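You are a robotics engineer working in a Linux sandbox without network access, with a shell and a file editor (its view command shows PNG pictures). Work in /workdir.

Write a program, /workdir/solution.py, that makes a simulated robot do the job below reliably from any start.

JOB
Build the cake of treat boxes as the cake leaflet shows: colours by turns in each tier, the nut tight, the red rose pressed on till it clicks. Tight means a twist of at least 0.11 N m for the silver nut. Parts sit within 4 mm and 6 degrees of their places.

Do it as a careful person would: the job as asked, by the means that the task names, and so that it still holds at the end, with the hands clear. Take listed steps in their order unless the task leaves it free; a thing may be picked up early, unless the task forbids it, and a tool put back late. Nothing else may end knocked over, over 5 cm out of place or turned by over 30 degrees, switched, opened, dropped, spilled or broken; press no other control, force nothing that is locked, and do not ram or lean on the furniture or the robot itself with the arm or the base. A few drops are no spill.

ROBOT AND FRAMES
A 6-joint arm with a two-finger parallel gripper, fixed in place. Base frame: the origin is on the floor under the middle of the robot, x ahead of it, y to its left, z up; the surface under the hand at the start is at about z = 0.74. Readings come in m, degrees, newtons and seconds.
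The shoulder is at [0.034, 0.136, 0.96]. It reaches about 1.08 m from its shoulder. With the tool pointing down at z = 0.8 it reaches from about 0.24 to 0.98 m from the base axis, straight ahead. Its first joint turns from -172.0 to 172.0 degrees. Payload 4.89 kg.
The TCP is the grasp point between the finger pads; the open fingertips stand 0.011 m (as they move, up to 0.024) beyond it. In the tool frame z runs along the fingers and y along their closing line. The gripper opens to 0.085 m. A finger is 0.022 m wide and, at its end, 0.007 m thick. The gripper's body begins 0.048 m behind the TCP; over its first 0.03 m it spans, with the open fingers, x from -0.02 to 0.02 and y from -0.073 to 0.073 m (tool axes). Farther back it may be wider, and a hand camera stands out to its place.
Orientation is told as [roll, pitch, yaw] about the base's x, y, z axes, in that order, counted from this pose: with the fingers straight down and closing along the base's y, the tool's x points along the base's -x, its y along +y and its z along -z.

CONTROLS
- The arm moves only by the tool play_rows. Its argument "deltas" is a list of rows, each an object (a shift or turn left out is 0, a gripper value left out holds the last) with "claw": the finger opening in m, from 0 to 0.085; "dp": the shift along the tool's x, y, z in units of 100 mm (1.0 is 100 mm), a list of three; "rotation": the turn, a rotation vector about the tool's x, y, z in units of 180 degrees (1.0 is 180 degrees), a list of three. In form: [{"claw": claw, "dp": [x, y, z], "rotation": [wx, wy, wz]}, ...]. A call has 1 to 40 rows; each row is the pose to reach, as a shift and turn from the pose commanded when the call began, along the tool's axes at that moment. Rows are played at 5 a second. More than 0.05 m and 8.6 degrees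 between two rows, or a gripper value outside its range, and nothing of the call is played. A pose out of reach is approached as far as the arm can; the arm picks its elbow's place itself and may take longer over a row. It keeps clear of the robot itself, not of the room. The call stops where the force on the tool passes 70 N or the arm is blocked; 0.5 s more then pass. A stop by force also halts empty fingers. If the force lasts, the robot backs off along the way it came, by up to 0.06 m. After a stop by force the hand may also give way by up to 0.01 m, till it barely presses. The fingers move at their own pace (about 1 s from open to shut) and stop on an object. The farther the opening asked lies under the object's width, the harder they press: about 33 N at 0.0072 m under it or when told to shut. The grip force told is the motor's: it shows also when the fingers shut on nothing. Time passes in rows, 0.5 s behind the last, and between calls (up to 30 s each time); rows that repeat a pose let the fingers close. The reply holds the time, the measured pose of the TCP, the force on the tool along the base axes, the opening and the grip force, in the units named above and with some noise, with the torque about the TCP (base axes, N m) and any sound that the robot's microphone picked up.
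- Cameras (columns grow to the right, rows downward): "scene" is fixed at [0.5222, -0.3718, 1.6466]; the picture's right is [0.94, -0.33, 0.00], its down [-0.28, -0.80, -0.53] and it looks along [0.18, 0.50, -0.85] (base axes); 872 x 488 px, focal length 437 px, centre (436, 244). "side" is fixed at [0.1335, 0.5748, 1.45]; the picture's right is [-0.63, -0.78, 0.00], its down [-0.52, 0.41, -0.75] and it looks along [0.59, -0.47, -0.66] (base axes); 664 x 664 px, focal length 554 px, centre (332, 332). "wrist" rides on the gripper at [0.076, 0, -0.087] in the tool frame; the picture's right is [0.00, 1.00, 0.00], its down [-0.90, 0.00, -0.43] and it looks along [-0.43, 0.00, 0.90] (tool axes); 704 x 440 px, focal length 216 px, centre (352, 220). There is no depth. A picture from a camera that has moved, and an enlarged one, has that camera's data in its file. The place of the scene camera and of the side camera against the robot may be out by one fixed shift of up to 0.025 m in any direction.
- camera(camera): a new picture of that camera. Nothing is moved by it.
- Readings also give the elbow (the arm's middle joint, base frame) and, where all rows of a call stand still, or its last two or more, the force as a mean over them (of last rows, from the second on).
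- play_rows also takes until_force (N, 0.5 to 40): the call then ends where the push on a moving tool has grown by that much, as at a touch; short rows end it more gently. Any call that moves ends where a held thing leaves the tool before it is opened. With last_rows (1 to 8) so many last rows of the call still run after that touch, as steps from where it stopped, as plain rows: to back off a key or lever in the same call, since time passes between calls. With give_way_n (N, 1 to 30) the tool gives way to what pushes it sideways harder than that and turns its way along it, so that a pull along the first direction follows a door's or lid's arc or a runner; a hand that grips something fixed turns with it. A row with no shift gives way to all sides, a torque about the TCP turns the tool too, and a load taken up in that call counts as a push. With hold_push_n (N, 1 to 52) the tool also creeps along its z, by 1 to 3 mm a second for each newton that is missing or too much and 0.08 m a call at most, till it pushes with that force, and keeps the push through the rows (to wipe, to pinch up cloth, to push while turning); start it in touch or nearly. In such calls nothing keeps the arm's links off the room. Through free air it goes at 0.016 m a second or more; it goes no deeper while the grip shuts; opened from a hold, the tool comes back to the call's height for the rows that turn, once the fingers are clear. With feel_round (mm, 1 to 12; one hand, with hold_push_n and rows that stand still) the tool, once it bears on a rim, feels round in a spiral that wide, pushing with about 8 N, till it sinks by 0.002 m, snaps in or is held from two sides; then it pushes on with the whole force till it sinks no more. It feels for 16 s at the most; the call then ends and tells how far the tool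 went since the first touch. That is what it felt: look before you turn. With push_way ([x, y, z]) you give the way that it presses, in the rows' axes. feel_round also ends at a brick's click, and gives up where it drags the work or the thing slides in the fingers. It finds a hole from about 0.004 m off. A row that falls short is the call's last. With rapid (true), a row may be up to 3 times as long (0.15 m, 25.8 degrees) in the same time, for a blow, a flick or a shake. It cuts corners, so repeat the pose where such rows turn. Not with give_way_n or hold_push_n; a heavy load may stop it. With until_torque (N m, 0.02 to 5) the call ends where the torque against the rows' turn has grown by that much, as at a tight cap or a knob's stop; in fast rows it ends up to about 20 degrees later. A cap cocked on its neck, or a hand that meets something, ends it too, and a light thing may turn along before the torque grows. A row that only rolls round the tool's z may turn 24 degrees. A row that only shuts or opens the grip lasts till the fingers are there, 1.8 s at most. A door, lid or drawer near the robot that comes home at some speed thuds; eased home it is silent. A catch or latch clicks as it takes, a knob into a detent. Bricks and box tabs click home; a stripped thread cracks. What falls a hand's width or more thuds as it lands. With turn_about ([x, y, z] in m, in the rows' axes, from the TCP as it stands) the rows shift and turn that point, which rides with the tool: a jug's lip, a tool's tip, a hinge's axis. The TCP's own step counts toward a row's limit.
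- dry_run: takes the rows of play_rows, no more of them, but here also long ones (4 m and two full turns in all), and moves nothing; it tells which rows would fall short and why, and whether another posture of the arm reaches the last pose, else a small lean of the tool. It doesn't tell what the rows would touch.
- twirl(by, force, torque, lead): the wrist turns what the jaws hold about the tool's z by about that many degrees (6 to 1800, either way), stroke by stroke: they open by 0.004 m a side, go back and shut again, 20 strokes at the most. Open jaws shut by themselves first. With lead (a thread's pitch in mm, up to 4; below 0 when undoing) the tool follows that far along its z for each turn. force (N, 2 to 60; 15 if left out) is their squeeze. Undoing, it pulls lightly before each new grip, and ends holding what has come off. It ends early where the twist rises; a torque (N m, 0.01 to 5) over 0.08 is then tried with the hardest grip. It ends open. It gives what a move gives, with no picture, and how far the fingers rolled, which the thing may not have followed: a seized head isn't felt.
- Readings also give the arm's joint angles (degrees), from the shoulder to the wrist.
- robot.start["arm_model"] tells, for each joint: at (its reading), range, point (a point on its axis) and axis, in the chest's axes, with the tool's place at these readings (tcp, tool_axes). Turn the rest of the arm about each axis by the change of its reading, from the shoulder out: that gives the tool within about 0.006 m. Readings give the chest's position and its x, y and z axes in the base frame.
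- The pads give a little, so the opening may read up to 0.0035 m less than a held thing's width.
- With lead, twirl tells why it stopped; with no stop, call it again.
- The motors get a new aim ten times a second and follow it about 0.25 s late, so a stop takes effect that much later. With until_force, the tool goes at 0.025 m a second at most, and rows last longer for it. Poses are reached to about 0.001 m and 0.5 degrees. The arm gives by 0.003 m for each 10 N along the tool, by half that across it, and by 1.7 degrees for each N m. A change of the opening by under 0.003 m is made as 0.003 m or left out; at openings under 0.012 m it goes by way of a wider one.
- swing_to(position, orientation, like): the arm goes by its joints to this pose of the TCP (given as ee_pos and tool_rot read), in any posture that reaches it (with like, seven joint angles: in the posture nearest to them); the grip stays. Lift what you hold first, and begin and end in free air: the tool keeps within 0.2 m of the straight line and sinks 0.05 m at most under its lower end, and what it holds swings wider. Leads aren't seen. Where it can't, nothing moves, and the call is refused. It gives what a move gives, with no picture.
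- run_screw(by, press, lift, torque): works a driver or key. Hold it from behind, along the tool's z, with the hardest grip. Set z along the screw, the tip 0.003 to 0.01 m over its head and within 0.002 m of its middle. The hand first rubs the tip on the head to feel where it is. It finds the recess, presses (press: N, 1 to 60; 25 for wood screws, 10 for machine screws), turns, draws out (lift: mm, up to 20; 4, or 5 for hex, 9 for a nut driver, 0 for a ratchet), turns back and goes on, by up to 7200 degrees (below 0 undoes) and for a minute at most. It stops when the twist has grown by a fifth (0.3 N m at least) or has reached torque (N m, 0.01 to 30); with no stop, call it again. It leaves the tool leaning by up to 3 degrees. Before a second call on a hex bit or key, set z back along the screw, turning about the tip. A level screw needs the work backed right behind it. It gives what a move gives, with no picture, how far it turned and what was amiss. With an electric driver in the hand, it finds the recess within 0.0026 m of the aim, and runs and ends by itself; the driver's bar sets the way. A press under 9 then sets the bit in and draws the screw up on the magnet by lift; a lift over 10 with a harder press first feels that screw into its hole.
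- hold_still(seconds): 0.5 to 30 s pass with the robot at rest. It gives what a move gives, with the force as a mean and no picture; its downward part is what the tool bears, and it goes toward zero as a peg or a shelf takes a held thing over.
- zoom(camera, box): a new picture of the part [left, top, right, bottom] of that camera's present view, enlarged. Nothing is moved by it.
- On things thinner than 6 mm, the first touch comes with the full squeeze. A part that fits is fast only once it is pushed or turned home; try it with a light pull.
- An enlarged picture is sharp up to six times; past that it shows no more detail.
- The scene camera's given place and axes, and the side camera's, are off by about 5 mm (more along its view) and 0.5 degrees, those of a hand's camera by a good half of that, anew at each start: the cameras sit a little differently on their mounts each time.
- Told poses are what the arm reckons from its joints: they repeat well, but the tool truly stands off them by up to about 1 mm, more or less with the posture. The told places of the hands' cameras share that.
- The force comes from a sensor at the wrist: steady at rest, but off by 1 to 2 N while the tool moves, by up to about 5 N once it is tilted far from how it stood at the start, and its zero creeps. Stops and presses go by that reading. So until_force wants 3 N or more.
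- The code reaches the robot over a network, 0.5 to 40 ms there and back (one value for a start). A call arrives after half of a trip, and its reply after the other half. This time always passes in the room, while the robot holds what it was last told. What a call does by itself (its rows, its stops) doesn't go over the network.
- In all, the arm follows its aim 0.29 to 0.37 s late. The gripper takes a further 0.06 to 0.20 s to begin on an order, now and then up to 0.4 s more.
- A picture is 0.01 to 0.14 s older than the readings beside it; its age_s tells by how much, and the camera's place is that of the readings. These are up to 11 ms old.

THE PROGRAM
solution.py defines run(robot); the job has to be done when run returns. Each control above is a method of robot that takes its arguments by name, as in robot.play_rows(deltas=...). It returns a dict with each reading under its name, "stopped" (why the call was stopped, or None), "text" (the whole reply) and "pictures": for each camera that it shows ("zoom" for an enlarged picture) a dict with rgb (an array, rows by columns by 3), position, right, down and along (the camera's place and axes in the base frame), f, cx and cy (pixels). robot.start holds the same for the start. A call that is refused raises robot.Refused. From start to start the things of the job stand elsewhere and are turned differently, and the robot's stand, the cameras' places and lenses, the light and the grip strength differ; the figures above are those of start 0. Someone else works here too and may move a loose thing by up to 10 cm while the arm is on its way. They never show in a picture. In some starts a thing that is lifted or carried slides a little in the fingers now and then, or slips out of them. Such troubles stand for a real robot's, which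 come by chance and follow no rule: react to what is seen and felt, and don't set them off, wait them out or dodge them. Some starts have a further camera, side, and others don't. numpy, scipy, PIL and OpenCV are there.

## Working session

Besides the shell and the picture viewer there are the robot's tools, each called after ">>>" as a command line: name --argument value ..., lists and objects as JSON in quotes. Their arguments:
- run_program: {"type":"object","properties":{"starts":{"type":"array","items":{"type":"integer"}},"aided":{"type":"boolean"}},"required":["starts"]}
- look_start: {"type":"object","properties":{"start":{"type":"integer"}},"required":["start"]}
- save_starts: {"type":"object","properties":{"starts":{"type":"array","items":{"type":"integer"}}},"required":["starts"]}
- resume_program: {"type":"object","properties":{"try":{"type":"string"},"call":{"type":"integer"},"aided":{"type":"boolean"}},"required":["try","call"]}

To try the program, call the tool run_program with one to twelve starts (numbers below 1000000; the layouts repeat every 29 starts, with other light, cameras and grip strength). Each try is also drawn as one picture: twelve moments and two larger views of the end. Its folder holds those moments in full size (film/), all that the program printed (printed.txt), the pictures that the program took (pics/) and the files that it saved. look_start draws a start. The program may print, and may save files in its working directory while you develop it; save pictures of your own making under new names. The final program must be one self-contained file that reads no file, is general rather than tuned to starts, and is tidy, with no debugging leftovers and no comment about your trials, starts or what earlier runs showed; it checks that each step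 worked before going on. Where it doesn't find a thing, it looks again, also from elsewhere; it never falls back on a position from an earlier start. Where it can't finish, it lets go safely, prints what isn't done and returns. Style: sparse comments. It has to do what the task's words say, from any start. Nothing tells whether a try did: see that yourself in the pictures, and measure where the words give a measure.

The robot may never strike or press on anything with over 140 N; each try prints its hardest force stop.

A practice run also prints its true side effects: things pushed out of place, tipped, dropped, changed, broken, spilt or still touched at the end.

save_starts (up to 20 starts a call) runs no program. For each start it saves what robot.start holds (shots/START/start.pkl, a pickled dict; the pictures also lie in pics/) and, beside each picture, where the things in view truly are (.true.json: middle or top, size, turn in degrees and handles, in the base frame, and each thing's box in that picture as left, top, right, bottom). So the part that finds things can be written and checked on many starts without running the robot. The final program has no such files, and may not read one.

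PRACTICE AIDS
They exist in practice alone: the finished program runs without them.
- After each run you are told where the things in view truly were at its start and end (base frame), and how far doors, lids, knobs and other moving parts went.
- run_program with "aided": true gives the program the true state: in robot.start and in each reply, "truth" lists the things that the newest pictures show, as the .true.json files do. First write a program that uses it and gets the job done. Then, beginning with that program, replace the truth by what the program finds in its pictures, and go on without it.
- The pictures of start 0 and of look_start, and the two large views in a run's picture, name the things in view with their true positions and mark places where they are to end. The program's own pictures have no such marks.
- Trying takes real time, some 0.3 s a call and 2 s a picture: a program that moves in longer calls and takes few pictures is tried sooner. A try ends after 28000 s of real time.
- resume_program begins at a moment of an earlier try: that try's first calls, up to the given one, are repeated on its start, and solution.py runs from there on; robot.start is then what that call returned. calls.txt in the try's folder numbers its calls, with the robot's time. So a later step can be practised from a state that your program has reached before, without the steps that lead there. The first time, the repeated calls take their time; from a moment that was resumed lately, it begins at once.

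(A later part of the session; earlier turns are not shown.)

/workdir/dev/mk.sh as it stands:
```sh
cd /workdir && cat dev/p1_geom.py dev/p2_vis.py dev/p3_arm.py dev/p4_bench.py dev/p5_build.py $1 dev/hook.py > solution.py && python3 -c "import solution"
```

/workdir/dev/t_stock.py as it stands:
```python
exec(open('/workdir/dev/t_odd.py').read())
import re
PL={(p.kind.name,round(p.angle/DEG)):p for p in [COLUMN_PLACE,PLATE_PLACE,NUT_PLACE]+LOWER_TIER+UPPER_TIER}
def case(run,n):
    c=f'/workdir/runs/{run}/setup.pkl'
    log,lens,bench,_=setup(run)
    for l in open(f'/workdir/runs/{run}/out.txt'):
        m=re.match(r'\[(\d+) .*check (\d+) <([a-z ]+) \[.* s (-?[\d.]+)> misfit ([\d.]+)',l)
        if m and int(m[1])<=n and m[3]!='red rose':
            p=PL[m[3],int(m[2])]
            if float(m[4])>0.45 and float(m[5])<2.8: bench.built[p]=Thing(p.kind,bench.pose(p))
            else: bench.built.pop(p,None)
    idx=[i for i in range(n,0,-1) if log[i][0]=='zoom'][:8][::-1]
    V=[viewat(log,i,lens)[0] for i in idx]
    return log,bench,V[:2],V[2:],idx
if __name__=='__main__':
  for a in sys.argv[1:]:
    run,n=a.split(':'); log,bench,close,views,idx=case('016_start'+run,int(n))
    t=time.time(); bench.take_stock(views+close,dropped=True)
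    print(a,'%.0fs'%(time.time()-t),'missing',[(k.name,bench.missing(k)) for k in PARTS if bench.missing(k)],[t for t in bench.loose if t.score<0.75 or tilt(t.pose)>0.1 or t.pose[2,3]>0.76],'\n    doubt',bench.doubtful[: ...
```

```bash
cd /workdir && sed -n 290,560p dev/p5_build.py
```

```text
            pose = fit(kind, shifted(guess, -drop * MM * Z), [view], 1.5 * MM, 1 * MM, 2 * DEG, 5 * DEG, 1.5 * MM, others)
            edges, colours = agreement(kind, pose, [view], others)
            score = edges + 0.05 * np.exp(-(norm(apply(pose, kind.corners) - expected, axis=1).max() / 0.003) ** 2)
            if score > highest + 0.02 and colours > 0.4:
                best, highest = pose, score
            if highest > 0.85:
                break
        snap(view, [Thing(kind, pose if best is None else best)])
        if highest < 0.58 or not self.grips(kind):
            raise Trouble(f"the {kind.name} is not in the fingers as it should be")
        change = inv(self.held.pose) @ inv(view.tool) @ best
        note("inspect", change[:3, 3] / MM, rotvec(change[:3, :3]) / DEG, round(highest, 2))
        self.held.pose = inv(view.tool) @ best

    def fetch(self, kind, goal):
        bench, tried = self.bench, []
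        for _ in range(5):
            loose = [thing for thing in bench.loose if thing.kind is kind]
            if not loose:
                loose = [thing for thing in bench.doubtful if thing.kind is kind and not overlap(thing, bench.things())][:1]
                if not loose:
                    break
                bench.doubtful.remove(loose[0])
                bench.loose += loose
            tried.append(min(loose, key=lambda thing: apart(thing.pose, goal) + tilt(thing.pose) - 0.2 * thing.score
                             + 0.5 * tried.count(thing)))
            if self.pick(tried[-1], goal):
                return
            if self.held:
                self.set_aside()
        raise Trouble(f"no {kind.name} could be found and picked up")

    # Setting down

    def carrying(self, pose):
        """The tool's pose that brings the held part to this pose."""
        return pose @ inv(self.held.pose)

    def let_go(self):
        """Opens the fingers and draws them clear; gives the part where it was left."""
        arm, kind = self.arm, self.held.kind
        thing = Thing(kind, arm.pose @ self.held.pose)
        arm.grip(kind.width + 2 * ROOM)
        self.held = None
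        arm.go(backed(arm.pose, kind), step=0.015)
        return thing

    def set_aside(self):
        """Stands the held part upright on a free spot of the mat, to be gripped afresh."""
        arm, bench, kind = self.arm, self.bench, self.held.kind
        lean = swing(-self.held.pose[2, :3])
        # A box that is held from the side is set on its edge, from which it tips home.
        tipped = rot(-lean * np.clip(1 - 45 * DEG / max(norm(lean), 1e-6), 0, 0.4) * bool(kind.orbit))
        spots = [shifted(rest, [*xy, 0]) for rest in resting(kind, bench.level, tipped, 30 * DEG)
                 for xy in grid(bench.low + 0.03, bench.high - 0.03, 0.02)]

        def cost(spot):
            T = self.carrying(spot)
            return apart(spot, arm.pose) + 0.03 * abs(wrap(heading_of(T) - arm.bearing(T)))

        spots.sort(key=cost)
        for gap, spot in itertools.product((0.03, 0.015), spots):
            body = apply(spot, kind.surface) + MM * Z
            if (bench.on_mat(body, 0.015).all() and arm.reaches(frame(spot[:3, 3] + 0.13 * Z, hand()), 0.04)
                    and bench.clearance(body, enough=gap) >= gap and self.room_for(self.carrying(spot), kind) > 0.2 * gap):
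                break
        else:
            raise Trouble(f"there is no room to put the {kind.name} down")
        note("set aside", Thing(kind, spot))
        self.move(self.carrying(shifted(spot, 0.02 * Z)))
        self.inspect()
        arm.feel(self.carrying(shifted(spot, 4 * MM * Z)))
        arm.feel(self.carrying(shifted(spot, -1 * MM * Z)), step=1 * MM)
        bench.loose.append(self.let_go())

    def aim(self):
        """Measures the held part and the cake; gives the shift at which the cake is seen from here."""
        bench = self.bench
        self.inspect()
        view = self.arm.look(bench.stand.corners)
        shift = bench.stand_shift([view], [Thing(self.held.kind, view.tool @ self.held.pose)])
        if shift is None or norm(shift) > 2 * MM:
            raise Trouble("the cake is not where it was")
        return shift

    def set_box(self, place):
        arm, bench, kind = self.arm, self.bench, place.kind

        def at(rise, out=0.0):
            return self.carrying(bench.pose(place, rise, out))

        self.fetch(kind, bench.pose(place, out=4 * MM))
        for _ in range(3):
            self.move(at(kind.height + 0.012, 4 * MM))
            self.inspect()
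            arm.go(at(kind.ledge + 4 * MM, 4 * MM), step=0.015)
            if arm.feel(at(9 * MM, 4 * MM), at(9 * MM), at(9 * MM)):
                arm.feel(at(-0.3 * MM), step=1.5 * MM)
            self.inspect()
            note("down %.1f" % (bench.misfit(place, arm.pose @ self.held.pose) / MM), arm.force)
            if bench.misfit(place, arm.pose @ self.held.pose) < 0.65 * SEATED:
                thing = self.let_go()
                if self.check(place, [arm.look(thing.corners, 0.01)]):
                    return
                break
        raise Trouble(f"the {kind.name} does not sit in its place")

    def thread(self, place):
        """Brings a part down over the rod till it rests."""
        arm, bench, kind = self.arm, self.bench, place.kind
        self.fetch(kind, bench.pose(place))
        heading, shift = arm.bearing(bench.stand.pose @ frame(R=DOWN)), np.zeros(3)

        def at(height):
            pose = shifted(bench.pose(place, height - place.height), shift)
            return self.carrying(pose @ frame(R=rot((heading - heading_of(self.carrying(pose))) * Z)))

        def height():
            return (arm.pose @ self.held.pose)[2, 3] - bench.level

        for _ in range(3):
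            self.move(at(ROD_TOP + 0.012))
            shift = 0.5 * self.aim()
            arm.go(at(ROD_TOP + 3 * MM), step=0.01)
            if not arm.feel(at(ROD_TOP - 4 * MM), step=1 * MM, force=8):
                note("blocked", height() / MM, arm.force)
                shift = self.feel_for_rod(at(ROD_TOP + 1 * MM))
            if shift is None:
                shift = np.zeros(3)
                continue
            arm.feel(at(place.height + 3 * MM), step=(3 if kind in (COLUMN, PLATE) else 1) * MM, force=10)
            arm.feel(at(place.height - 4 * MM), step=0.8 * MM, force=6)
            note("rests at", height() / MM, arm.force)
            if height() < place.height + 3 * MM:
                return
        raise Trouble(f"the {kind.name} does not go down the rod")

    def feel_for_rod(self, above):
        """Tries spots round the aim till the held part slips over the rod; gives its offset there."""
        arm = self.arm
        for radius, count in ((0.9 * MM, 6), (1.8 * MM, 12)):
            for angle in np.arange(count) * 2 * np.pi / count:
                T = shifted(above, radius * flat(angle))
                arm.go(shifted(arm.pose, (above - arm.pose)[2, 3] * Z), T)
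                if arm.feel(shifted(T, -5 * MM * Z), step=1 * MM, force=6):
                    note("found rod", radius, angle / DEG)
                    return (arm.pose @ self.held.pose - self.bench.stand.pose)[:3, 3] * [1, 1, 0]
        return None

    def set_on_rod(self, place):
        self.thread(place)
        self.bench.built[place] = self.let_go()

    # The steps of the leaflet

    def fill(self, places):
        for thing in self.bench.strays():
            self.pick(thing, thing.pose)
            if self.held:
                self.set_aside()
        for place in places:
            if place not in self.bench.built:
                (self.set_box if place.kind.orbit else self.set_on_rod)(place)
        views = self.follow_cake()
        if not all([self.check(place, views) for place in places]):
            raise Trouble("a part is not in its place")

    def tighten(self):
        arm, bench = self.arm, self.bench
        nut = bench.built[NUT_PLACE]
        G = grasp(NUT, arm.bearing(bench.stand.pose @ frame(R=DOWN)), 0)
        T = bench.pose(NUT_PLACE, nut.pose[2, 3] - bench.level - NUT_PLACE.height) @ G
        self.move(backed(T, NUT, 0.025), claw=NUT.width + 2 * ROOM)
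        if not arm.feel(backed(T, NUT, 4 * MM), T, T):
            raise Trouble("the fingers met something at the nut")
        for _ in range(8):
            stopped = arm.read(self.robot.twirl(by=900, force=15, lead=1.0, torque=TIGHT))
            note("twirl", stopped, arm.pose[:3, 3] / MM)
            T = shifted(T, (max(arm.pose[2, 3], bench.level + NUT_SEAT + G[2, 3]) - T[2, 3]) * Z)
            arm.go(T)
            if stopped:
                arm.grip(0)
                rows = [T @ frame(R=rot(a * DEG * Z)) for a in np.arange(0.5, 12, 0.5)]
                tight = self.grips(NUT) and arm.play(rows, until_torque=PROOF)
                note("tight", tight, arm.opening, rotvec((inv(T) @ arm.pose)[:3, :3]) / DEG)
                arm.grip(NUT.width + 2 * ROOM)
                if tight:
                    break
                arm.go(T)
        else:
            raise Trouble("the nut does not get tight")
        arm.go(backed(T, NUT, 0.025), step=0.015)
        views = self.follow_cake()
        others = bench.things(nut)
        nut.pose = fit(NUT, bench.pose(Place(NUT, NUT_SEAT)), views, shift=1 * MM, lean=1 * DEG, others=others)
        note("nut", nut, np.array(agreement(NUT, nut.pose, views, others)))
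        if nut.pose[2, 3] > bench.level + NUT_SEAT + 2 * MM:
            raise Trouble("the nut is not down on the small plate")

    def press_rose(self):
        arm = self.arm
        self.thread(ROSE_PLACE)
        rest = arm.pose
        for force in (20, 28, 36):
            arm.feel(shifted(rest, -force * 0.6 * MM * Z), step=0.8 * MM, force=force)
            note("pressed", force, arm.heard, (arm.pose - rest)[:3, 3] / MM, arm.force)
            if "snap" in arm.heard or "click" in arm.heard:
                self.bench.built[ROSE_PLACE] = self.let_go()
                return
        raise Trouble("the rose does not click")

    def recover(self, places):
        """Gets the hand free and takes stock anew."""
        arm, bench = self.arm, self.bench
        arm.read(self.robot.hold_still(seconds=1.0))
        if self.held and self.grips(self.held.kind):
            try:
                self.set_aside()
            except Trouble:
                if self.held and self.grips(self.held.kind):
                    raise
        lost, self.held = self.held and Thing(self.held.kind, arm.pose @ self.held.pose), None
        arm.grip(min(arm.opening + 0.015, 0.085))
        arm.go(arm.pose @ frame(-0.03 * Z), step=0.015)
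        if not bench:
            return
        if not lost:
            bench.loose = []
        views = self.follow_cake()
        for place in places:
            self.check(place, views)
        if lost and bench.missing(lost.kind) > 0:
            self.hunt(lost)
        if any(bench.missing(kind) > 0 for kind in PARTS):
            bench.take_stock(self.view_mat(bench.stand.pose), dropped=True)
            note("stock", "missing", [(k.name, self.bench.missing(k)) for k in PARTS if self.bench.missing(k)], "odd", [t for t in self.bench.loose if t.score < 0.6 or tilt(t.pose) > 0.05], "doubtful", self.bench.doubtful)

    def insist(self, step, places=()):
        for attempt in range(4 + len(places) // 2):
            try:
                if attempt:
                    self.recover(places)
                step()
                return True
            except (Trouble, self.robot.Refused) as trouble:
                print(f"Trying again: {trouble}.")
        return False

    def withdraw(self):
        if self.held and self.grips(self.held.kind):
            self.set_aside()
        if self.bench:
            self.move(frame(self.bench.stand.pose[:3, 3] + [-0.2, 0, 0.3], hand()), claw=0.085)

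    def build(self):
        steps = [("finding the parts", self.survey, [])]
        for name, places in (("the column", [COLUMN_PLACE]), ("the large boxes", LOWER_TIER), ("the small plate", [PLATE_PLACE]),
                             ("the small boxes", UPPER_TIER), ("the nut", [NUT_PLACE])):
            steps.append((name, functools.partial(self.fill, places), places))
        steps += [("tightening the nut", self.tighten, []), ("the rose", self.press_rose, [ROSE_PLACE])]
        while steps and self.insist(*steps[0][1:]):
            steps.pop(0)
        try:
            self.withdraw()
        except (Trouble, self.robot.Refused) as trouble:
            print(f"The hand could not be withdrawn: {trouble}.")
        print("Not done: " + ", ".join(step[0] for step in steps) + "." if steps else "The cake is built.")


def run(robot):
    Baker(robot).build()
```

```bash
cd /workdir && cat dev/t_stock2.py && cat dev/sum.py && sh dev/mk.sh && ls runs | tail -20
```

```text
exec(open('/workdir/dev/t_stock.py').read().split("if __name__=='__main__':\n  for a")[0])
def note(*a): print('     ',*a)
def snap(*a): pass
class R_:
    def __init__(s,log): s.start=log[0][2]
for a in sys.argv[1:]:
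    run,n,name=a.split(':'); run='016_start'+run; log,bench,close,views,idx=case(run,int(n))
    drop=[l for l in open(f'/workdir/runs/{run}/out.txt') if 'DROP <'+name.replace('_',' ') in l][0]
    xy=np.array(drop.split('[')[2].split(']')[0].split(),float)[:2]*MM
    t=time.time(); bench.take_stock(views); t1=time.time()-t
    kind=[k for k in PARTS if k.name.startswith(name.replace('_',' '))][0]
    bench.loose=[t for t in bench.loose if not (t.kind is kind and (kind.count==1 or norm(t.middle[:2]-xy)<0.07 or t.score<0.5))]
    t=time.time(); bench.take_stock(close+[min(views,key=lambda v:norm(v.eye[:2]-xy))],dropped=True,around=xy)
    th=bench.loose[-1]
    print(a,'%.0f %.0fs'%(t1,time.time()-t),'missing',[(k.name,bench.missing(k)) for k in PARTS if bench.missing(k)],th,'\n    doubt',bench.doubtful[:3])
    b=Baker(R_(log)); b.bench=bench
    place=[p for p in [COLUMN_PLACE,NUT_PLACE]+LOWER_TIER+UPPER_TIER if p.kind is th.kind and p not in bench.built][0]
    t=time.time(); G,direct=b.choose_grasp(th,bench.pose(place,out=4*MM))
    print('    grasp',None if G is None else ('lean %.0f heading %.0f tool lean %.0f'%(np.arccos(-G[2,2])/DEG,heading_of(th.pose@G)/DEG,np.arccos(-(th.pose@G)[2,2])/DEG)),direct,'%.1fs'%(time.time()-t))
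import sys,re,glob
for d in sorted(glob.glob(f'/workdir/runs/{sys.argv[1]}*'),key=lambda s:int(s.split('start')[-1])):
    print('==',d.split('/')[-1]); W=int(sys.argv[2]) if len(sys.argv)>2 else 200
    rests=[]
    for l in open(d+'/out.txt'):
        l=l.rstrip()
        if ' spot ' in l:
            m=re.search(r'spot (\w+) (-?[\d.]+)',l)
            if m[1]=='False' and float(m[2])>=0.7: continue
            l=l[:l.find('>')+1]
        if 'gripped True' in l or ' seen ' in l or ' survey ' in l or 'twirl None' in l or 'twist at the wrist rose' in l or 'STOPPED play_rows stopped in row' in l and 'torque grew' in l or 'SOUND snap' in l: continue
        if ' inspect ' in l:
            v=[float(x) for x in re.findall(r'-?\d+\.\d*',l.split('inspect')[1])]
            if max(map(abs,v[:3]))<2.5 and max(map(abs,v[3:6]))<4 and v[6]>0.72: continue
        if ' down ' in l and 'Trying' not in l and float(l.split('down ')[1].split()[0])<2: continue
        if ' check ' in l:
            s=float(re.search(r' s (-?[\d.]+)>',l)[1]); mf=float(l.split('misfit')[1])
            if (s>0.55 and mf<2) or s<0.12: continue
        if ' stand ' in l and 'Trying' not in l:
            v=[float(x) for x in re.findall(r'-?\d+\.\d*',l.split('stand')[1])]
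            if max(map(abs,v[:2]))<1: continue
        if 'rests at' in l: rests.append(round(float(l.split('rests at ')[1].split()[0]),1)); continue
        if 'doubtful' in l: l=l[:l.index('doubtful')]
        if ' tight ' in l and 'torque grew' in l: continue
        print(l[:W])
    print('rests',rests)
014_start4
014_start5
014_start6
014_start7
015_start10
015_start12
015_start16
015_start17
015_start18
015_start19
015_start8
015_start9
016_start29
016_start30
016_start31
016_start32
016_start33
016_start34
016_start35
016_start36
```

>>> run_program --starts '[37,38,39,40,41,42,43,44]'

```text
start 37: the program ran to its end; ended at 891 s after 384 calls; force stops 0; side effects: none; picture: runs/017_start37/film.png
truly, at the start (base frame, m): cake column middle [0.64, 0.266, 0.771], turned -38.0 degrees; small cake plate middle [0.848, -0.22, 0.775], turned 0.0 degrees; large blue wedge box middle [0.859, 0.193, 0.777], turned 177.0 degrees; large pink wedge box middle [0.724, 0.191, 0.777], turned 171.0 degrees; large blue wedge box middle [0.62, 0.192, 0.777], turned -177.0 degrees; large pink wedge box middle [0.828, 0.283, 0.777], turned 176.0 degrees; large blue wedge box middle [0.724, 0.285, 0.777], turned -170.0 degrees; large pink wedge box middle [0.566, 0.343, 0.777], turned 167.0 degrees; large blue wedge box middle [0.851, 0.361, 0.777], turned 0.0 degrees; large pink wedge box middle [0.724, 0.376, 0.777], turned -177.0 degrees; small green wedge box middle [0.677, -0.118, 0.772], turned -89.0 degrees; small cream wedge box middle [0.739, -0.25, 0.772], turned -99.0 degrees; small green wedge box middle [0.759, -0.333, 0.772], turned -62.0 degrees; small cream wedge box middle [0.544, -0.126, 0.772], turned 167.0 degrees; small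 green wedge box middle [0.545, -0.236, 0.772], turned 19.0 degrees; small cream wedge box middle [0.583, -0.33, 0.772], turned 100.0 degrees
truly, at the end (base frame, m): cake column middle [0.747, 0.03, 0.797], turned -57.0 degrees; small cake plate middle [0.747, 0.03, 0.844], turned 21.0 degrees; large blue wedge box middle [0.747, 0.076, 0.803], turned 90.0 degrees; large pink wedge box middle [0.78, 0.062, 0.803], turned 45.0 degrees; large blue wedge box middle [0.747, -0.016, 0.803], turned -90.0 degrees; large pink wedge box middle [0.714, 0.062, 0.803], turned 135.0 degrees; large blue wedge box middle [0.701, 0.03, 0.803], turned 180.0 degrees; large pink wedge box middle [0.78, -0.003, 0.803], turned -45.0 degrees; large blue wedge box middle [0.793, 0.029, 0.803], turned 0.0 degrees; large pink wedge box middle [0.714, -0.003, 0.803], turned -135.0 degrees; small green wedge box middle [0.773, 0.045, 0.844], turned 30.0 degrees; small cream wedge box middle [0.721, 0.015, 0.844], turned -150.0 degrees; small green wedge box middle [0.747, -0.001, 0.844], turned -90.0 degrees; small cream wedge box middle [0.747, 0.061, 0.844], turned 90.0 degrees; small green wedge box middle [0.719, 0.046, 0.844], turned 149.0 degrees; small cream wedge box middle [0.773, 0.015, 0.844], turned -30.0 degrees

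start 38: the program ran to its end; ended at 923 s after 411 calls; force stops 0; side effects: none; picture: runs/017_start38/film.png
truly, at the start (base frame, m): cake column middle [0.694, 0.042, 0.771], turned -90.0 degrees; small cake plate middle [0.894, -0.271, 0.775], turned 86.0 degrees; large blue wedge box middle [0.928, 0.143, 0.777], turned -173.0 degrees; large pink wedge box middle [0.824, 0.141, 0.777], turned 171.0 degrees; large blue wedge box middle [0.677, 0.123, 0.777], turned -102.0 degrees; large pink wedge box middle [0.928, 0.233, 0.777], turned 176.0 degrees; large blue wedge box middle [0.824, 0.235, 0.777], turned -170.0 degrees; large pink wedge box middle [0.72, 0.235, 0.777], turned -173.0 degrees; large blue wedge box middle [0.946, 0.34, 0.777], turned -98.0 degrees; large pink wedge box middle [0.756, 0.344, 0.777], turned -150.0 degrees; small green wedge box middle [0.79, -0.185, 0.772], turned -173.0 degrees; small cream wedge box middle [0.79, -0.274, 0.772], turned 171.0 degrees; small green wedge box middle [0.813, -0.37, 0.772], turned -86.0 degrees; small cream wedge box middle [0.674, -0.189, 0.772], turned 120.0 degrees; small green wedge box middle [0.691, -0.304, 0.772], turned 21.0 degrees; small cream wedge box middle [0.664, -0.391, 0.772], turned 136.0 degrees
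truly, at the end (base frame, m): cake column middle [0.847, -0.02, 0.797], turned -126.0 degrees; small cake plate middle [0.847, -0.02, 0.844], turned 106.0 degrees; large blue wedge box middle [0.848, 0.026, 0.803], turned 89.0 degrees; large pink wedge box middle [0.879, 0.013, 0.803], turned 45.0 degrees; large blue wedge box middle [0.801, -0.019, 0.803], turned 180.0 degrees; large pink wedge box middle [0.814, -0.053, 0.803], turned -136.0 degrees; large blue wedge box middle [0.847, -0.065, 0.803], turned -90.0 degrees; large pink wedge box middle [0.815, 0.012, 0.803], turned 135.0 degrees; large blue wedge box middle [0.892, -0.02, 0.803], turned 1.0 degrees; large pink wedge box middle [0.879, -0.053, 0.803], turned -45.0 degrees; small green wedge box middle [0.874, -0.004, 0.844], turned 30.0 degrees; small cream wedge box middle [0.82, -0.035, 0.844], turned -150.0 degrees; small green wedge box middle [0.847, -0.05, 0.844], turned -90.0 degrees; small cream wedge box middle [0.846, 0.011, 0.844], turned 90.0 degrees; small green wedge box middle [0.82, -0.005, 0.844], turned 150.0 degrees; small cream wedge box middle [0.873, -0.035, 0.844], turned -30.0 degrees

start 39: the program ran to its end; ended at 920 s after 406 calls; force stops 0; side effects: none; picture: runs/017_start39/film.png
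truly, at the start (base frame, m): cake column middle [0.649, 0.113, 0.771], turned 15.0 degrees; small cake plate middle [0.874, -0.257, 0.775], turned 53.0 degrees; large blue wedge box middle [0.878, 0.193, 0.777], turned -173.0 degrees; large pink wedge box middle [0.778, 0.188, 0.777], turned 59.0 degrees; large blue wedge box middle [0.674, 0.247, 0.777], turned 180.0 degrees; large pink wedge box middle [0.878, 0.283, 0.777], turned 176.0 degrees; large blue wedge box middle [0.774, 0.285, 0.777], turned -170.0 degrees; large pink wedge box middle [0.657, 0.339, 0.777], turned -82.0 degrees; large blue wedge box middle [0.878, 0.375, 0.777], turned 171.0 degrees; large pink wedge box middle [0.774, 0.376, 0.777], turned -177.0 degrees; small green wedge box middle [0.74, -0.135, 0.772], turned -173.0 degrees; small cream wedge box middle [0.75, -0.23, 0.772], turned -80.0 degrees; small green wedge box middle [0.726, -0.305, 0.772], turned -110.0 degrees; small cream wedge box middle [0.648, -0.077, 0.772], turned -24.0 degrees; small green wedge box middle [0.585, -0.182, 0.772], turned -7.0 degrees; small cream wedge box middle [0.589, -0.292, 0.772], turned -79.0 degrees
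truly, at the end (base frame, m): cake column middle [0.797, 0.03, 0.797], turned 3.0 degrees; small cake plate middle [0.798, 0.03, 0.844], turned 72.0 degrees; large blue wedge box middle [0.797, 0.076, 0.803], turned 90.0 degrees; large pink wedge box middle [0.829, 0.062, 0.803], turned 45.0 degrees; large blue wedge box middle [0.751, 0.03, 0.803], turned 179.0 degrees; large pink wedge box middle [0.765, 0.062, 0.803], turned 135.0 degrees; large blue wedge box middle [0.797, -0.016, 0.803], turned -91.0 degrees; large pink wedge box middle [0.764, -0.002, 0.803], turned -136.0 degrees; large blue wedge box middle [0.843, 0.03, 0.803], turned 0.0 degrees; large pink wedge box middle [0.83, -0.003, 0.803], turned -45.0 degrees; small green wedge box middle [0.823, 0.046, 0.844], turned 30.0 degrees; small cream wedge box middle [0.77, 0.014, 0.844], turned -150.0 degrees; small green wedge box middle [0.798, -0.001, 0.844], turned -90.0 degrees; small cream wedge box middle [0.797, 0.061, 0.844], turned 89.0 degrees; small green wedge box middle [0.771, 0.045, 0.844], turned 150.0 degrees; small cream wedge box middle [0.823, 0.014, 0.844], turned -30.0 degrees

start 40: the program ran to its end; ended at 1040 s after 451 calls; force stops 0; side effects: none; picture: runs/017_start40/film.png
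truly, at the start (base frame, m): cake column middle [0.688, 0.409, 0.771], turned -163.0 degrees; small cake plate middle [0.889, -0.211, 0.775], turned -79.0 degrees; large blue wedge box middle [0.891, 0.233, 0.777], turned 36.0 degrees; large pink wedge box middle [0.774, 0.241, 0.777], turned 171.0 degrees; large blue wedge box middle [0.613, 0.218, 0.777], turned 177.0 degrees; large pink wedge box middle [0.878, 0.333, 0.777], turned 176.0 degrees; large blue wedge box middle [0.774, 0.335, 0.777], turned -170.0 degrees; large pink wedge box middle [0.615, 0.378, 0.777], turned 173.0 degrees; large blue wedge box middle [0.878, 0.425, 0.777], turned 171.0 degrees; large pink wedge box middle [0.774, 0.426, 0.777], turned -177.0 degrees; small green wedge box middle [0.721, -0.098, 0.772], turned 0.0 degrees; small cream wedge box middle [0.67, -0.191, 0.772], turned 64.0 degrees; small green wedge box middle [0.768, -0.261, 0.772], turned 129.0 degrees; small cream wedge box middle [0.655, -0.085, 0.772], turned 176.0 degrees; small green wedge box middle [0.575, -0.185, 0.769], turned 142.0 degrees; small cream wedge box middle [0.655, -0.276, 0.772], turned -103.0 degrees
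truly, at the end (base frame, m): cake column middle [0.797, 0.079, 0.797], turned 150.0 degrees; small cake plate middle [0.797, 0.08, 0.844], turned -58.0 degrees; large blue wedge box middle [0.799, 0.126, 0.803], turned 89.0 degrees; large pink wedge box middle [0.831, 0.11, 0.803], turned 44.0 degrees; large blue wedge box middle [0.751, 0.081, 0.803], turned 178.0 degrees; large pink wedge box middle [0.766, 0.115, 0.803], turned 133.0 degrees; large blue wedge box middle [0.796, 0.033, 0.803], turned -93.0 degrees; large pink wedge box middle [0.763, 0.048, 0.803], turned -137.0 degrees; large blue wedge box middle [0.843, 0.077, 0.803], turned -1.0 degrees; large pink wedge box middle [0.83, 0.045, 0.803], turned -47.0 degrees; small green wedge box middle [0.825, 0.093, 0.844], turned 29.0 degrees; small cream wedge box middle [0.769, 0.064, 0.844], turned -151.0 degrees; small green wedge box middle [0.771, 0.096, 0.844], turned 148.0 degrees; small cream wedge box middle [0.799, 0.11, 0.844], turned 88.0 degrees; small green wedge box middle [0.796, 0.048, 0.844], turned -92.0 degrees; small cream wedge box middle [0.823, 0.062, 0.844], turned -33.0 degrees

start 41: the program ran to its end; ended at 886 s after 382 calls; force stops 0; side effects: none; picture: runs/017_start41/film.png
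truly, at the start (base frame, m): cake column middle [0.446, 0.307, 0.771], turned -4.0 degrees; small cake plate middle [0.704, -0.102, 0.775], turned -90.0 degrees; large blue wedge box middle [0.728, 0.243, 0.777], turned -173.0 degrees; large pink wedge box middle [0.624, 0.241, 0.777], turned 171.0 degrees; large blue wedge box middle [0.52, 0.242, 0.777], turned -177.0 degrees; large pink wedge box middle [0.728, 0.333, 0.777], turned 176.0 degrees; large blue wedge box middle [0.624, 0.335, 0.777], turned -170.0 degrees; large pink wedge box middle [0.461, 0.397, 0.777], turned -75.0 degrees; large blue wedge box middle [0.763, 0.435, 0.777], turned 64.0 degrees; large pink wedge box middle [0.624, 0.426, 0.777], turned -177.0 degrees; small green wedge box middle [0.59, -0.085, 0.772], turned -173.0 degrees; small cream wedge box middle [0.634, -0.215, 0.772], turned -71.0 degrees; small green wedge box middle [0.681, -0.282, 0.772], turned -90.0 degrees; small cream wedge box middle [0.505, -0.085, 0.772], turned 176.0 degrees; small green wedge box middle [0.519, -0.156, 0.772], turned -85.0 degrees; small cream wedge box middle [0.522, -0.248, 0.772], turned 9.0 degrees
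truly, at the end (base frame, m): cake column middle [0.647, 0.08, 0.797], turned -26.0 degrees; small cake plate middle [0.647, 0.08, 0.844], turned -82.0 degrees; large blue wedge box middle [0.647, 0.126, 0.803], turned 90.0 degrees; large pink wedge box middle [0.679, 0.112, 0.803], turned 45.0 degrees; large blue wedge box middle [0.647, 0.034, 0.803], turned -90.0 degrees; large pink wedge box middle [0.615, 0.112, 0.803], turned 135.0 degrees; large blue wedge box middle [0.601, 0.079, 0.803], turned 180.0 degrees; large pink wedge box middle [0.614, 0.047, 0.803], turned -136.0 degrees; large blue wedge box middle [0.693, 0.08, 0.803], turned 0.0 degrees; large pink wedge box middle [0.68, 0.047, 0.803], turned -46.0 degrees; small green wedge box middle [0.674, 0.096, 0.844], turned 30.0 degrees; small cream wedge box middle [0.62, 0.065, 0.844], turned -150.0 degrees; small green wedge box middle [0.647, 0.049, 0.844], turned -90.0 degrees; small cream wedge box middle [0.646, 0.111, 0.844], turned 90.0 degrees; small green wedge box middle [0.619, 0.096, 0.844], turned 150.0 degrees; small cream wedge box middle [0.674, 0.065, 0.844], turned -31.0 degrees

start 42: the program ran to its end; ended at 1031 s after 451 calls; force stops 0; side effects: none; picture: runs/017_start42/film.png
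truly, at the start (base frame, m): cake column middle [0.563, 0.319, 0.749], turned 88.0 degrees; small cake plate middle [0.897, -0.244, 0.775], turned 111.0 degrees; large blue wedge box middle [0.878, 0.193, 0.777], turned -173.0 degrees; large pink wedge box middle [0.774, 0.191, 0.777], turned 171.0 degrees; large blue wedge box middle [0.61, 0.19, 0.777], turned -48.0 degrees; large pink wedge box middle [0.904, 0.284, 0.777], turned -1.0 degrees; large blue wedge box middle [0.774, 0.285, 0.777], turned -170.0 degrees; large pink wedge box middle [0.663, 0.308, 0.777], turned 35.0 degrees; large blue wedge box middle [0.878, 0.375, 0.777], turned 171.0 degrees; large pink wedge box middle [0.774, 0.376, 0.777], turned -177.0 degrees; small green wedge box middle [0.74, -0.135, 0.772], turned -173.0 degrees; small cream wedge box middle [0.74, -0.224, 0.772], turned 171.0 degrees; small green wedge box middle [0.74, -0.311, 0.772], turned -177.0 degrees; small cream wedge box middle [0.669, -0.166, 0.772], turned 2.0 degrees; small green wedge box middle [0.571, -0.221, 0.769], turned -147.0 degrees; small cream wedge box middle [0.677, -0.326, 0.772], turned 176.0 degrees
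truly, at the end (base frame, m): cake column middle [0.796, 0.03, 0.797], turned 79.0 degrees; small cake plate middle [0.796, 0.029, 0.844], turned 123.0 degrees; large blue wedge box middle [0.802, 0.076, 0.803], turned 83.0 degrees; large pink wedge box middle [0.832, 0.059, 0.803], turned 39.0 degrees; large blue wedge box middle [0.751, 0.035, 0.803], turned 173.0 degrees; large pink wedge box middle [0.761, 0.001, 0.803], turned -141.0 degrees; large blue wedge box middle [0.791, -0.016, 0.803], turned -96.0 degrees; large pink wedge box middle [0.768, 0.066, 0.803], turned 129.0 degrees; large blue wedge box middle [0.842, 0.025, 0.803], turned -6.0 degrees; large pink wedge box middle [0.825, -0.006, 0.803], turned -51.0 degrees; small green wedge box middle [0.825, 0.042, 0.844], turned 23.0 degrees; small cream wedge box middle [0.768, 0.017, 0.844], turned -156.0 degrees; small green wedge box middle [0.771, 0.048, 0.844], turned 143.0 degrees; small cream wedge box middle [0.8, 0.061, 0.844], turned 84.0 degrees; small green wedge box middle [0.793, -0.002, 0.844], turned -96.0 degrees; small cream wedge box middle [0.821, 0.012, 0.844], turned -37.0 degrees

start 43: the program ran to its end; ended at 930 s after 406 calls; force stops 0; side effects: none; picture: runs/017_start43/film.png
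truly, at the start (base frame, m): cake column middle [0.595, 0.246, 0.771], turned -43.0 degrees; small cake plate middle [0.889, -0.134, 0.775], turned -119.0 degrees; large blue wedge box middle [0.878, 0.243, 0.777], turned -173.0 degrees; large pink wedge box middle [0.774, 0.241, 0.777], turned 171.0 degrees; large blue wedge box middle [0.67, 0.242, 0.777], turned -177.0 degrees; large pink wedge box middle [0.878, 0.333, 0.777], turned 176.0 degrees; large blue wedge box middle [0.774, 0.335, 0.777], turned -170.0 degrees; large pink wedge box middle [0.67, 0.329, 0.777], turned -100.0 degrees; large blue wedge box middle [0.878, 0.425, 0.777], turned 171.0 degrees; large pink wedge box middle [0.764, 0.444, 0.777], turned -63.0 degrees; small green wedge box middle [0.74, -0.085, 0.772], turned -173.0 degrees; small cream wedge box middle [0.74, -0.174, 0.772], turned 171.0 degrees; small green wedge box middle [0.77, -0.279, 0.772], turned 38.0 degrees; small cream wedge box middle [0.623, -0.045, 0.772], turned 51.0 degrees; small green wedge box middle [0.599, -0.205, 0.772], turned -16.0 degrees; small cream wedge box middle [0.601, -0.287, 0.772], turned 106.0 degrees
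truly, at the end (base frame, m): cake column middle [0.797, 0.08, 0.797], turned -58.0 degrees; small cake plate middle [0.797, 0.08, 0.844], turned -98.0 degrees; large blue wedge box middle [0.796, 0.126, 0.803], turned 90.0 degrees; large pink wedge box middle [0.83, 0.113, 0.803], turned 45.0 degrees; large blue wedge box middle [0.751, 0.081, 0.803], turned 180.0 degrees; large pink wedge box middle [0.764, 0.047, 0.803], turned -135.0 degrees; large blue wedge box middle [0.797, 0.035, 0.803], turned -90.0 degrees; large pink wedge box middle [0.764, 0.112, 0.803], turned 135.0 degrees; large blue wedge box middle [0.843, 0.08, 0.803], turned 1.0 degrees; large pink wedge box middle [0.829, 0.048, 0.803], turned -46.0 degrees; small green wedge box middle [0.823, 0.095, 0.844], turned 30.0 degrees; small cream wedge box middle [0.77, 0.064, 0.844], turned -150.0 degrees; small green wedge box middle [0.797, 0.049, 0.844], turned -90.0 degrees; small cream wedge box middle [0.796, 0.111, 0.844], turned 90.0 degrees; small green wedge box middle [0.77, 0.095, 0.844], turned 151.0 degrees; small cream wedge box middle [0.823, 0.065, 0.844], turned -30.0 degrees

start 44: the program ran to its end; ended at 911 s after 398 calls; force stops 0; side effects: none; picture: runs/017_start44/film.png
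truly, at the start (base frame, m): cake column middle [0.491, 0.084, 0.771], turned 109.0 degrees; small cake plate middle [0.761, -0.222, 0.775], turned 131.0 degrees; large blue wedge box middle [0.778, 0.143, 0.777], turned -173.0 degrees; large pink wedge box middle [0.674, 0.141, 0.777], turned 171.0 degrees; large blue wedge box middle [0.558, 0.183, 0.777], turned -167.0 degrees; large pink wedge box middle [0.807, 0.236, 0.777], turned 14.0 degrees; large blue wedge box middle [0.674, 0.236, 0.777], turned -170.0 degrees; large pink wedge box middle [0.556, 0.308, 0.777], turned -94.0 degrees; large blue wedge box middle [0.778, 0.325, 0.777], turned 171.0 degrees; large pink wedge box middle [0.674, 0.327, 0.777], turned -177.0 degrees; small green wedge box middle [0.606, -0.177, 0.772], turned -107.0 degrees; small cream wedge box middle [0.64, -0.273, 0.772], turned 171.0 degrees; small green wedge box middle [0.682, -0.348, 0.772], turned 81.0 degrees; small cream wedge box middle [0.49, -0.182, 0.772], turned -115.0 degrees; small green wedge box middle [0.473, -0.313, 0.768], turned 20.0 degrees; small cream wedge box middle [0.564, -0.371, 0.772], turned -47.0 degrees
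truly, at the end (base frame, m): cake column middle [0.697, -0.02, 0.797], turned 127.0 degrees; small cake plate middle [0.697, -0.02, 0.844], turned 152.0 degrees; large blue wedge box middle [0.697, 0.026, 0.803], turned 89.0 degrees; large pink wedge box middle [0.729, 0.013, 0.803], turned 45.0 degrees; large blue wedge box middle [0.651, -0.019, 0.803], turned 180.0 degrees; large pink wedge box middle [0.728, -0.052, 0.803], turned -45.0 degrees; large blue wedge box middle [0.697, -0.066, 0.803], turned -90.0 degrees; large pink wedge box middle [0.664, -0.051, 0.803], turned -135.0 degrees; large blue wedge box middle [0.742, -0.019, 0.803], turned 0.0 degrees; large pink wedge box middle [0.665, 0.013, 0.803], turned 135.0 degrees; small green wedge box middle [0.723, -0.004, 0.844], turned 30.0 degrees; small cream wedge box middle [0.671, -0.036, 0.844], turned -150.0 degrees; small green wedge box middle [0.67, -0.006, 0.844], turned 150.0 degrees; small cream wedge box middle [0.697, 0.01, 0.844], turned 90.0 degrees; small green wedge box middle [0.697, -0.051, 0.844], turned -89.0 degrees; small cream wedge box middle [0.723, -0.036, 0.844], turned -31.0 degrees
```

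```bash
cd /workdir && python3 dev/sum.py 017 220; grep -n "tight\|twirl\|STOPPED" runs/017_start42/out.txt | tail -20; grep -n "tight\|twirl" runs/017_start40/out.txt | tail
```

```text
== 017_start37
[99 202s] spot False 0.10 [<large blue box [600.  191.6 749.4] yaw -177 tilt 2 s 0.39>
[135 259s] spot False 0.25 [<large blue box [629.4 189.7 775.4] yaw -158 tilt 90 s 0.25>
[137 264s] spot True 0.22 [<large blue box [657.5 240.6 795.1] yaw -90 tilt 135 s 0.28>
[167 325s] inspect [0.27 0.37 0.27] [ 1.09 -0.64 -4.3 ] 0.83
[263 510s] inspect [ 0.2  -0.09  0.21] [-0.4  -0.64 -5.43] 0.84
[365 855s] nut <silver nut [747.6  29.2 868.7] yaw 0 tilt 0 s 0.79> [0.84 1.02]
[381 885s] pressed 20 snap [ 0.3  0.4 -1.5] [ 0.1 -0.5  1.5]
The cake is built.
[384 891s] end, cpu 67
rests [26.2, 68.8, 125.3, 136.6]
== 017_start38
[171 326s] gripped False 0.0168 [-0.8  0.6 -0.2] lean 15
[173 328s] set aside <large blue box [887.5 252.7 749.6] yaw -90 tilt 0 s 1.00>
[332 614s] spot False -0.00 [<silver nut [711.1 194.  759.1] yaw 119 tilt 62 s -0.00>
[334 617s] spot False 0.30 [<silver nut [597.5 271.7 749.7] yaw -2 tilt 14 s 0.30>
[336 619s] spot False -0.00 [<silver nut [711.2 194.1 759.1] yaw 119 tilt 62 s -0.00>
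[341 631s] spot True 0.90 [<silver nut [633.7  29.6 744.5] yaw -90 tilt 47 s 0.90>
[345 639s] gripped False 0.0236 [-0.9 -0.4 -1.9] lean 23
[347 641s] set aside <silver nut [667.5  32.7 749.6] yaw 180 tilt 0 s 1.00>
[390 878s] nut <silver nut [846.6 -20.1 867.6] yaw -1 tilt 0 s 0.88> [0.87 1.02]
[394 889s] spot True 0.90 [<red rose [ 659.6 -104.9  749.5] yaw -112 tilt 2 s 0.90>
[408 917s] pressed 20 snap [-0.3 -0.2 -1.5] [-0.9 -0.5  0.1]
The cake is built.
[411 923s] end, cpu 91
rests [25.3, 67.9, 124.3, 137.2]
== 017_start39
[53 128s] STOPPED play_rows stopped in row 5: the held thing left the tool; the commanded pose is now the measured one [0.809, 0.1628, 0.8956] 0.0104
Trying again: the arm was stopped: stopped in row 5: the held thing left the tool; the commanded pose is now the measured one.
[68 163s] hunt 0 [<large pink box [811.  242.7 749.2] yaw 58 tilt 0 s 0.96>] []
[128 264s] inspect [ 4.99  4.91 -2.78] [ 6.27 -5.97 -3.28] 0.95
[147 293s] inspect [0.64 1.41 0.28] [ 1.8  -0.95  4.15] 0.94
[182 356s] inspect [0.47 0.25 0.89] [ 1.11 -1.05 -4.25] 0.87
[269 519s] check 90 <small cream box [797.3  69.9 821.4] yaw 89 tilt 0 s 0.87> misfit 2.1
[379 875s] nut <silver nut [796.5  30.  867.3] yaw 1 tilt 0 s 0.89> [0.87 1.02]
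[383 883s] spot False 0.03 [<red rose [ 658.9 -255.   750.3] yaw 142 tilt 4 s 0.27>
[385 886s] spot False 0.01 [<red rose [ 659.2 -252.2  750.3] yaw 140 tilt 4 s 0.01>
[403 914s] pressed 20 snap [-0.1  0.1 -1.4] [-0.8  0.4  0.9]
The cake is built.
[406 920s] end, cpu 61
rests [25.1, 67.8, 124.7, 136.2]
== 017_start40
[85 179s] inspect [ -6.44 -10.    -7.81] [-12.77  10.34  -2.09] 0.88
[91 189s] down 4.2 [-1.9  1.6 -0.1]
[97 197s] down 2.7 [-2.1  2.7 -0.3]
[106 208s] check 135 <large pink box [747.4 127.2 779.1] yaw 137 tilt 7 s 0.64> misfit 8.3
Trying again: the large pink box does not sit in its place.
[113 224s] check 135 <large pink box [748.6 128.7 774.6] yaw 133 tilt 0 s 0.40> misfit 2.5
[125 243s] stock missing [] odd [<small green box [ 575.1 -181.   746.9] yaw 144 tilt 19 s 0.88>, <large pink box [740.9 121.4 780. ] yaw 137 tilt 11 s 0.82>] 
[129 282s] spot True 0.93 [<large pink box [741.1 121.7 780.3] yaw 137 tilt 11 s 0.93>
[135 300s] set aside <large pink box [737.6 212.3 748.8] yaw 180 tilt 0 s 1.00>
[234 466s] gripped False 0.0173 [ 0.2 -0.4 -0.2] lean 15
[236 468s] set aside <large blue box [817.6 412.3 748.8] yaw 180 tilt 0 s 1.00>
[264 516s] check 360 <large blue box [864.3  78.3 774.6] yaw 1 tilt 0 s 0.84> misfit 2.4
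[358 692s] spot True 0.86 [<small green box [ 575.  -181.6  745.2] yaw 145 tilt 19 s 0.86>
[432 1003s] nut <silver nut [797.2  79.1 867.3] yaw -1 tilt 0 s 0.83> [0.83 1.02]
[448 1034s] pressed 20 snap [-0.1  0.1 -1.5] [2.3 0.  1.3]
The cake is built.
[451 1040s] end, cpu 168
rests [25.2, 67.8, 124.6, 136.5]
== 017_start41
[99 204s] spot False 0.01 [<large blue box [498.7 240.9 749.3] yaw -177 tilt 0 s 0.33>
[135 260s] spot False 0.22 [<large blue box [552.  203.3 753.4] yaw -42 tilt 7 s 0.22>
[137 265s] spot True 0.26 [<large blue box [551.  208.6 749.3] yaw -43 tilt 0 s 0.26>
[278 528s] inspect [0.35 0.03 0.33] [ 0.16 -0.93  4.15] 0.95
[314 592s] inspect [0.47 0.12 0.36] [ 0.05 -0.98 -5.33] 0.94
[363 849s] nut <silver nut [647.6  79.7 867.6] yaw 1 tilt 0 s 0.88> [0.88 1.02]
[379 880s] pressed 20 snap [-0.1  0.5 -1.5] [-0.7  0.   0.8]
The cake is built.
[382 886s] end, cpu 63
rests [25.1, 67.5, 124.4, 136.3]
== 017_start42
[26 72s] spot True 0.94 [<column [541.1 320.2 746.6] yaw 91 tilt 89 s 0.94>
[30 83s] gripped False 0.0173 [-2.8  0.1 -0.8] lean 31
[32 85s] set aside <column [617.3 343.  749.2] yaw -90 tilt 0 s 1.00>
[121 250s] inspect [ 3.54 -1.16  0.89] [-1.28 -4.33 -3.36] 0.92
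[132 267s] spot True 0.88 [<large pink box [925.2 283.7 748.1] yaw -1 tilt 0 s 0.88>
[136 281s] gripped False 0.0169 [-1.4  0.6  0.9] lean 15
[138 283s] set aside <large pink box [877.3 243.  749.2] yaw 0 tilt 0 s 1.00>
[213 417s] down 2.6 [-1.9  1.8 -0.2]
[235 456s] STOPPED play_rows stopped in row 4: the held thing left the tool; the commanded pose is now the measured one [0.8789, -0.2371, 0.8793] 0.0104
Trying again: the arm was stopped: stopped in row 4: the held thing left the tool; the commanded pose is now the measured one.
[249 490s] hunt 0 [<small plate [ 897.2 -245.2  748.7] yaw -0 tilt 0 s 0.82>] []
[280 553s] inspect [0.18 0.01 0.39] [-0.07 -0.76 -4.94] 0.84
[304 590s] check 90 <small cream box [796.5  71.  821.1] yaw 90 tilt 0 s 0.78> misfit 2.3
[321 619s] check 150 <small green box [760.3  50.3 820.7] yaw 150 tilt 0 s 0.94> misfit 2.2
[342 653s] spot True 0.87 [<small green box [ 572.7 -222.2  743. ] yaw -150 tilt 22 s 0.87>
[416 961s] nut <silver nut [796.2  30.  866.9] yaw 1 tilt 0 s 0.89> [0.85 1.02]
[420 971s] spot True 0.93 [<red rose [574.9  47.4 751.6] yaw -96 tilt 86 s 0.93>
[424 982s] gripped False 0.031 [-4.7  1.4 -1.1] lean 43
[426 985s] set aside <red rose [617.3  83.  749.2] yaw -150 tilt 0 s 1.00>
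[448 1024s] pressed 20 snap [ 0.   0.  -1.3] [-5.4  2.   1.5]
The cake is built.
[451 1031s] end, cpu 116
rests [25.2, 67.6, 124.4, 137.7]
== 017_start43
[173 337s] gripped False 0.017 [-0.1  0.3  0.9] lean 15
[175 339s] set aside <large blue box [817.4 412.7 749.5] yaw 180 tilt 0 s 1.00>
[371 859s] nut <silver nut [796.7  79.6 868. ] yaw 1 tilt 0 s 0.88> [0.87 1.02]
[375 869s] spot True 0.96 [<red rose [580.7 105.5 753.5] yaw -179 tilt 89 s 0.96>
[379 881s] gripped False 0.03 [-0.3  1.4  0.7] lean 29
[381 883s] set aside <red rose [617.4 112.7 749.5] yaw -120 tilt 0 s 1.00>
[403 924s] pressed 20 snap [ 0.3  0.  -1.3] [-0.6  0.2  1.5]
The cake is built.
[406 930s] end, cpu 67
rests [25.5, 68.0, 124.4, 136.3]
== 017_start44
[57 132s] down 6.1 [-0.5 -0.1  0.3]
[89 185s] spot False 0.01 [<large pink box [555.2 285.7 748.9] yaw -94 tilt 0 s 0.31>
[125 240s] spot False 0.01 [<large pink box [555.6 286.2 749. ] yaw -93 tilt 0 s 0.01>
[298 544s] spot True 0.84 [<small green box [ 488.5 -311.1  747.1] yaw 19 tilt 22 s 0.84>
[300 553s] spot False 0.61 [<small green box [ 488.6 -311.4  747.2] yaw 19 tilt 22 s 0.75>
[307 569s] inspect [ 0.17 -0.6   0.8 ] [-0.25  0.16  5.13] 0.93
[367 844s] tight None 0.0232 [ 0.08 -0.06 11.53]
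[379 876s] nut <silver nut [696.8 -19.8 866.6] yaw -1 tilt 0 s 0.84> [0.81 1.02]
[395 905s] pressed 20 snap [-0.6  0.4 -1.4] [-1.3  0.8  0.7]
The cake is built.
[398 911s] end, cpu 102
rests [25.1, 67.7, 124.5, 136.4]
106:[235 456s] STOPPED play_rows stopped in row 4: the held thing left the tool; the commanded pose is now the measured one [0.8789, -0.2371, 0.8793] 0.0104
185:[403 841s] twirl None [796.9   29.51 896.46]
186:[405 906s] twirl None [796.4   30.11 895.76]
187:[407 943s] STOPPED twirl the twist at the wrist rose to the torque asked for [0.7972, 0.0297, 0.8959] 0.036
188:[407 943s] twirl the twist at the wrist rose to the torque asked for [796.8   29.21 895.26]
189:[410 947s] STOPPED play_rows stopped in row 3: the torque grew by the amount asked; the commanded pose is now the measured one [0.7966, 0.03, 0.8962] 0.0238
190:[410 947s] tight stopped in row 3: the torque grew by the amount asked; the commanded pose is now the measured one 0.0238 [ 0.24 -0.21  0.35]
197:[419 881s] twirl None [796.97  79.33 898.24]
198:[421 946s] twirl None [796.07  79.03 896.94]
199:[423 985s] STOPPED twirl the twist at the wrist rose to the torque asked for [0.7974, 0.0795, 0.8973] 0.0353
200:[423 985s] twirl the twist at the wrist rose to the torque asked for [796.77  79.43 896.74]
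202:[426 989s] tight stopped in row 3: the torque grew by the amount asked; the commanded pose is now the measured one 0.0236 [-0.14  0.14  0.33]
```

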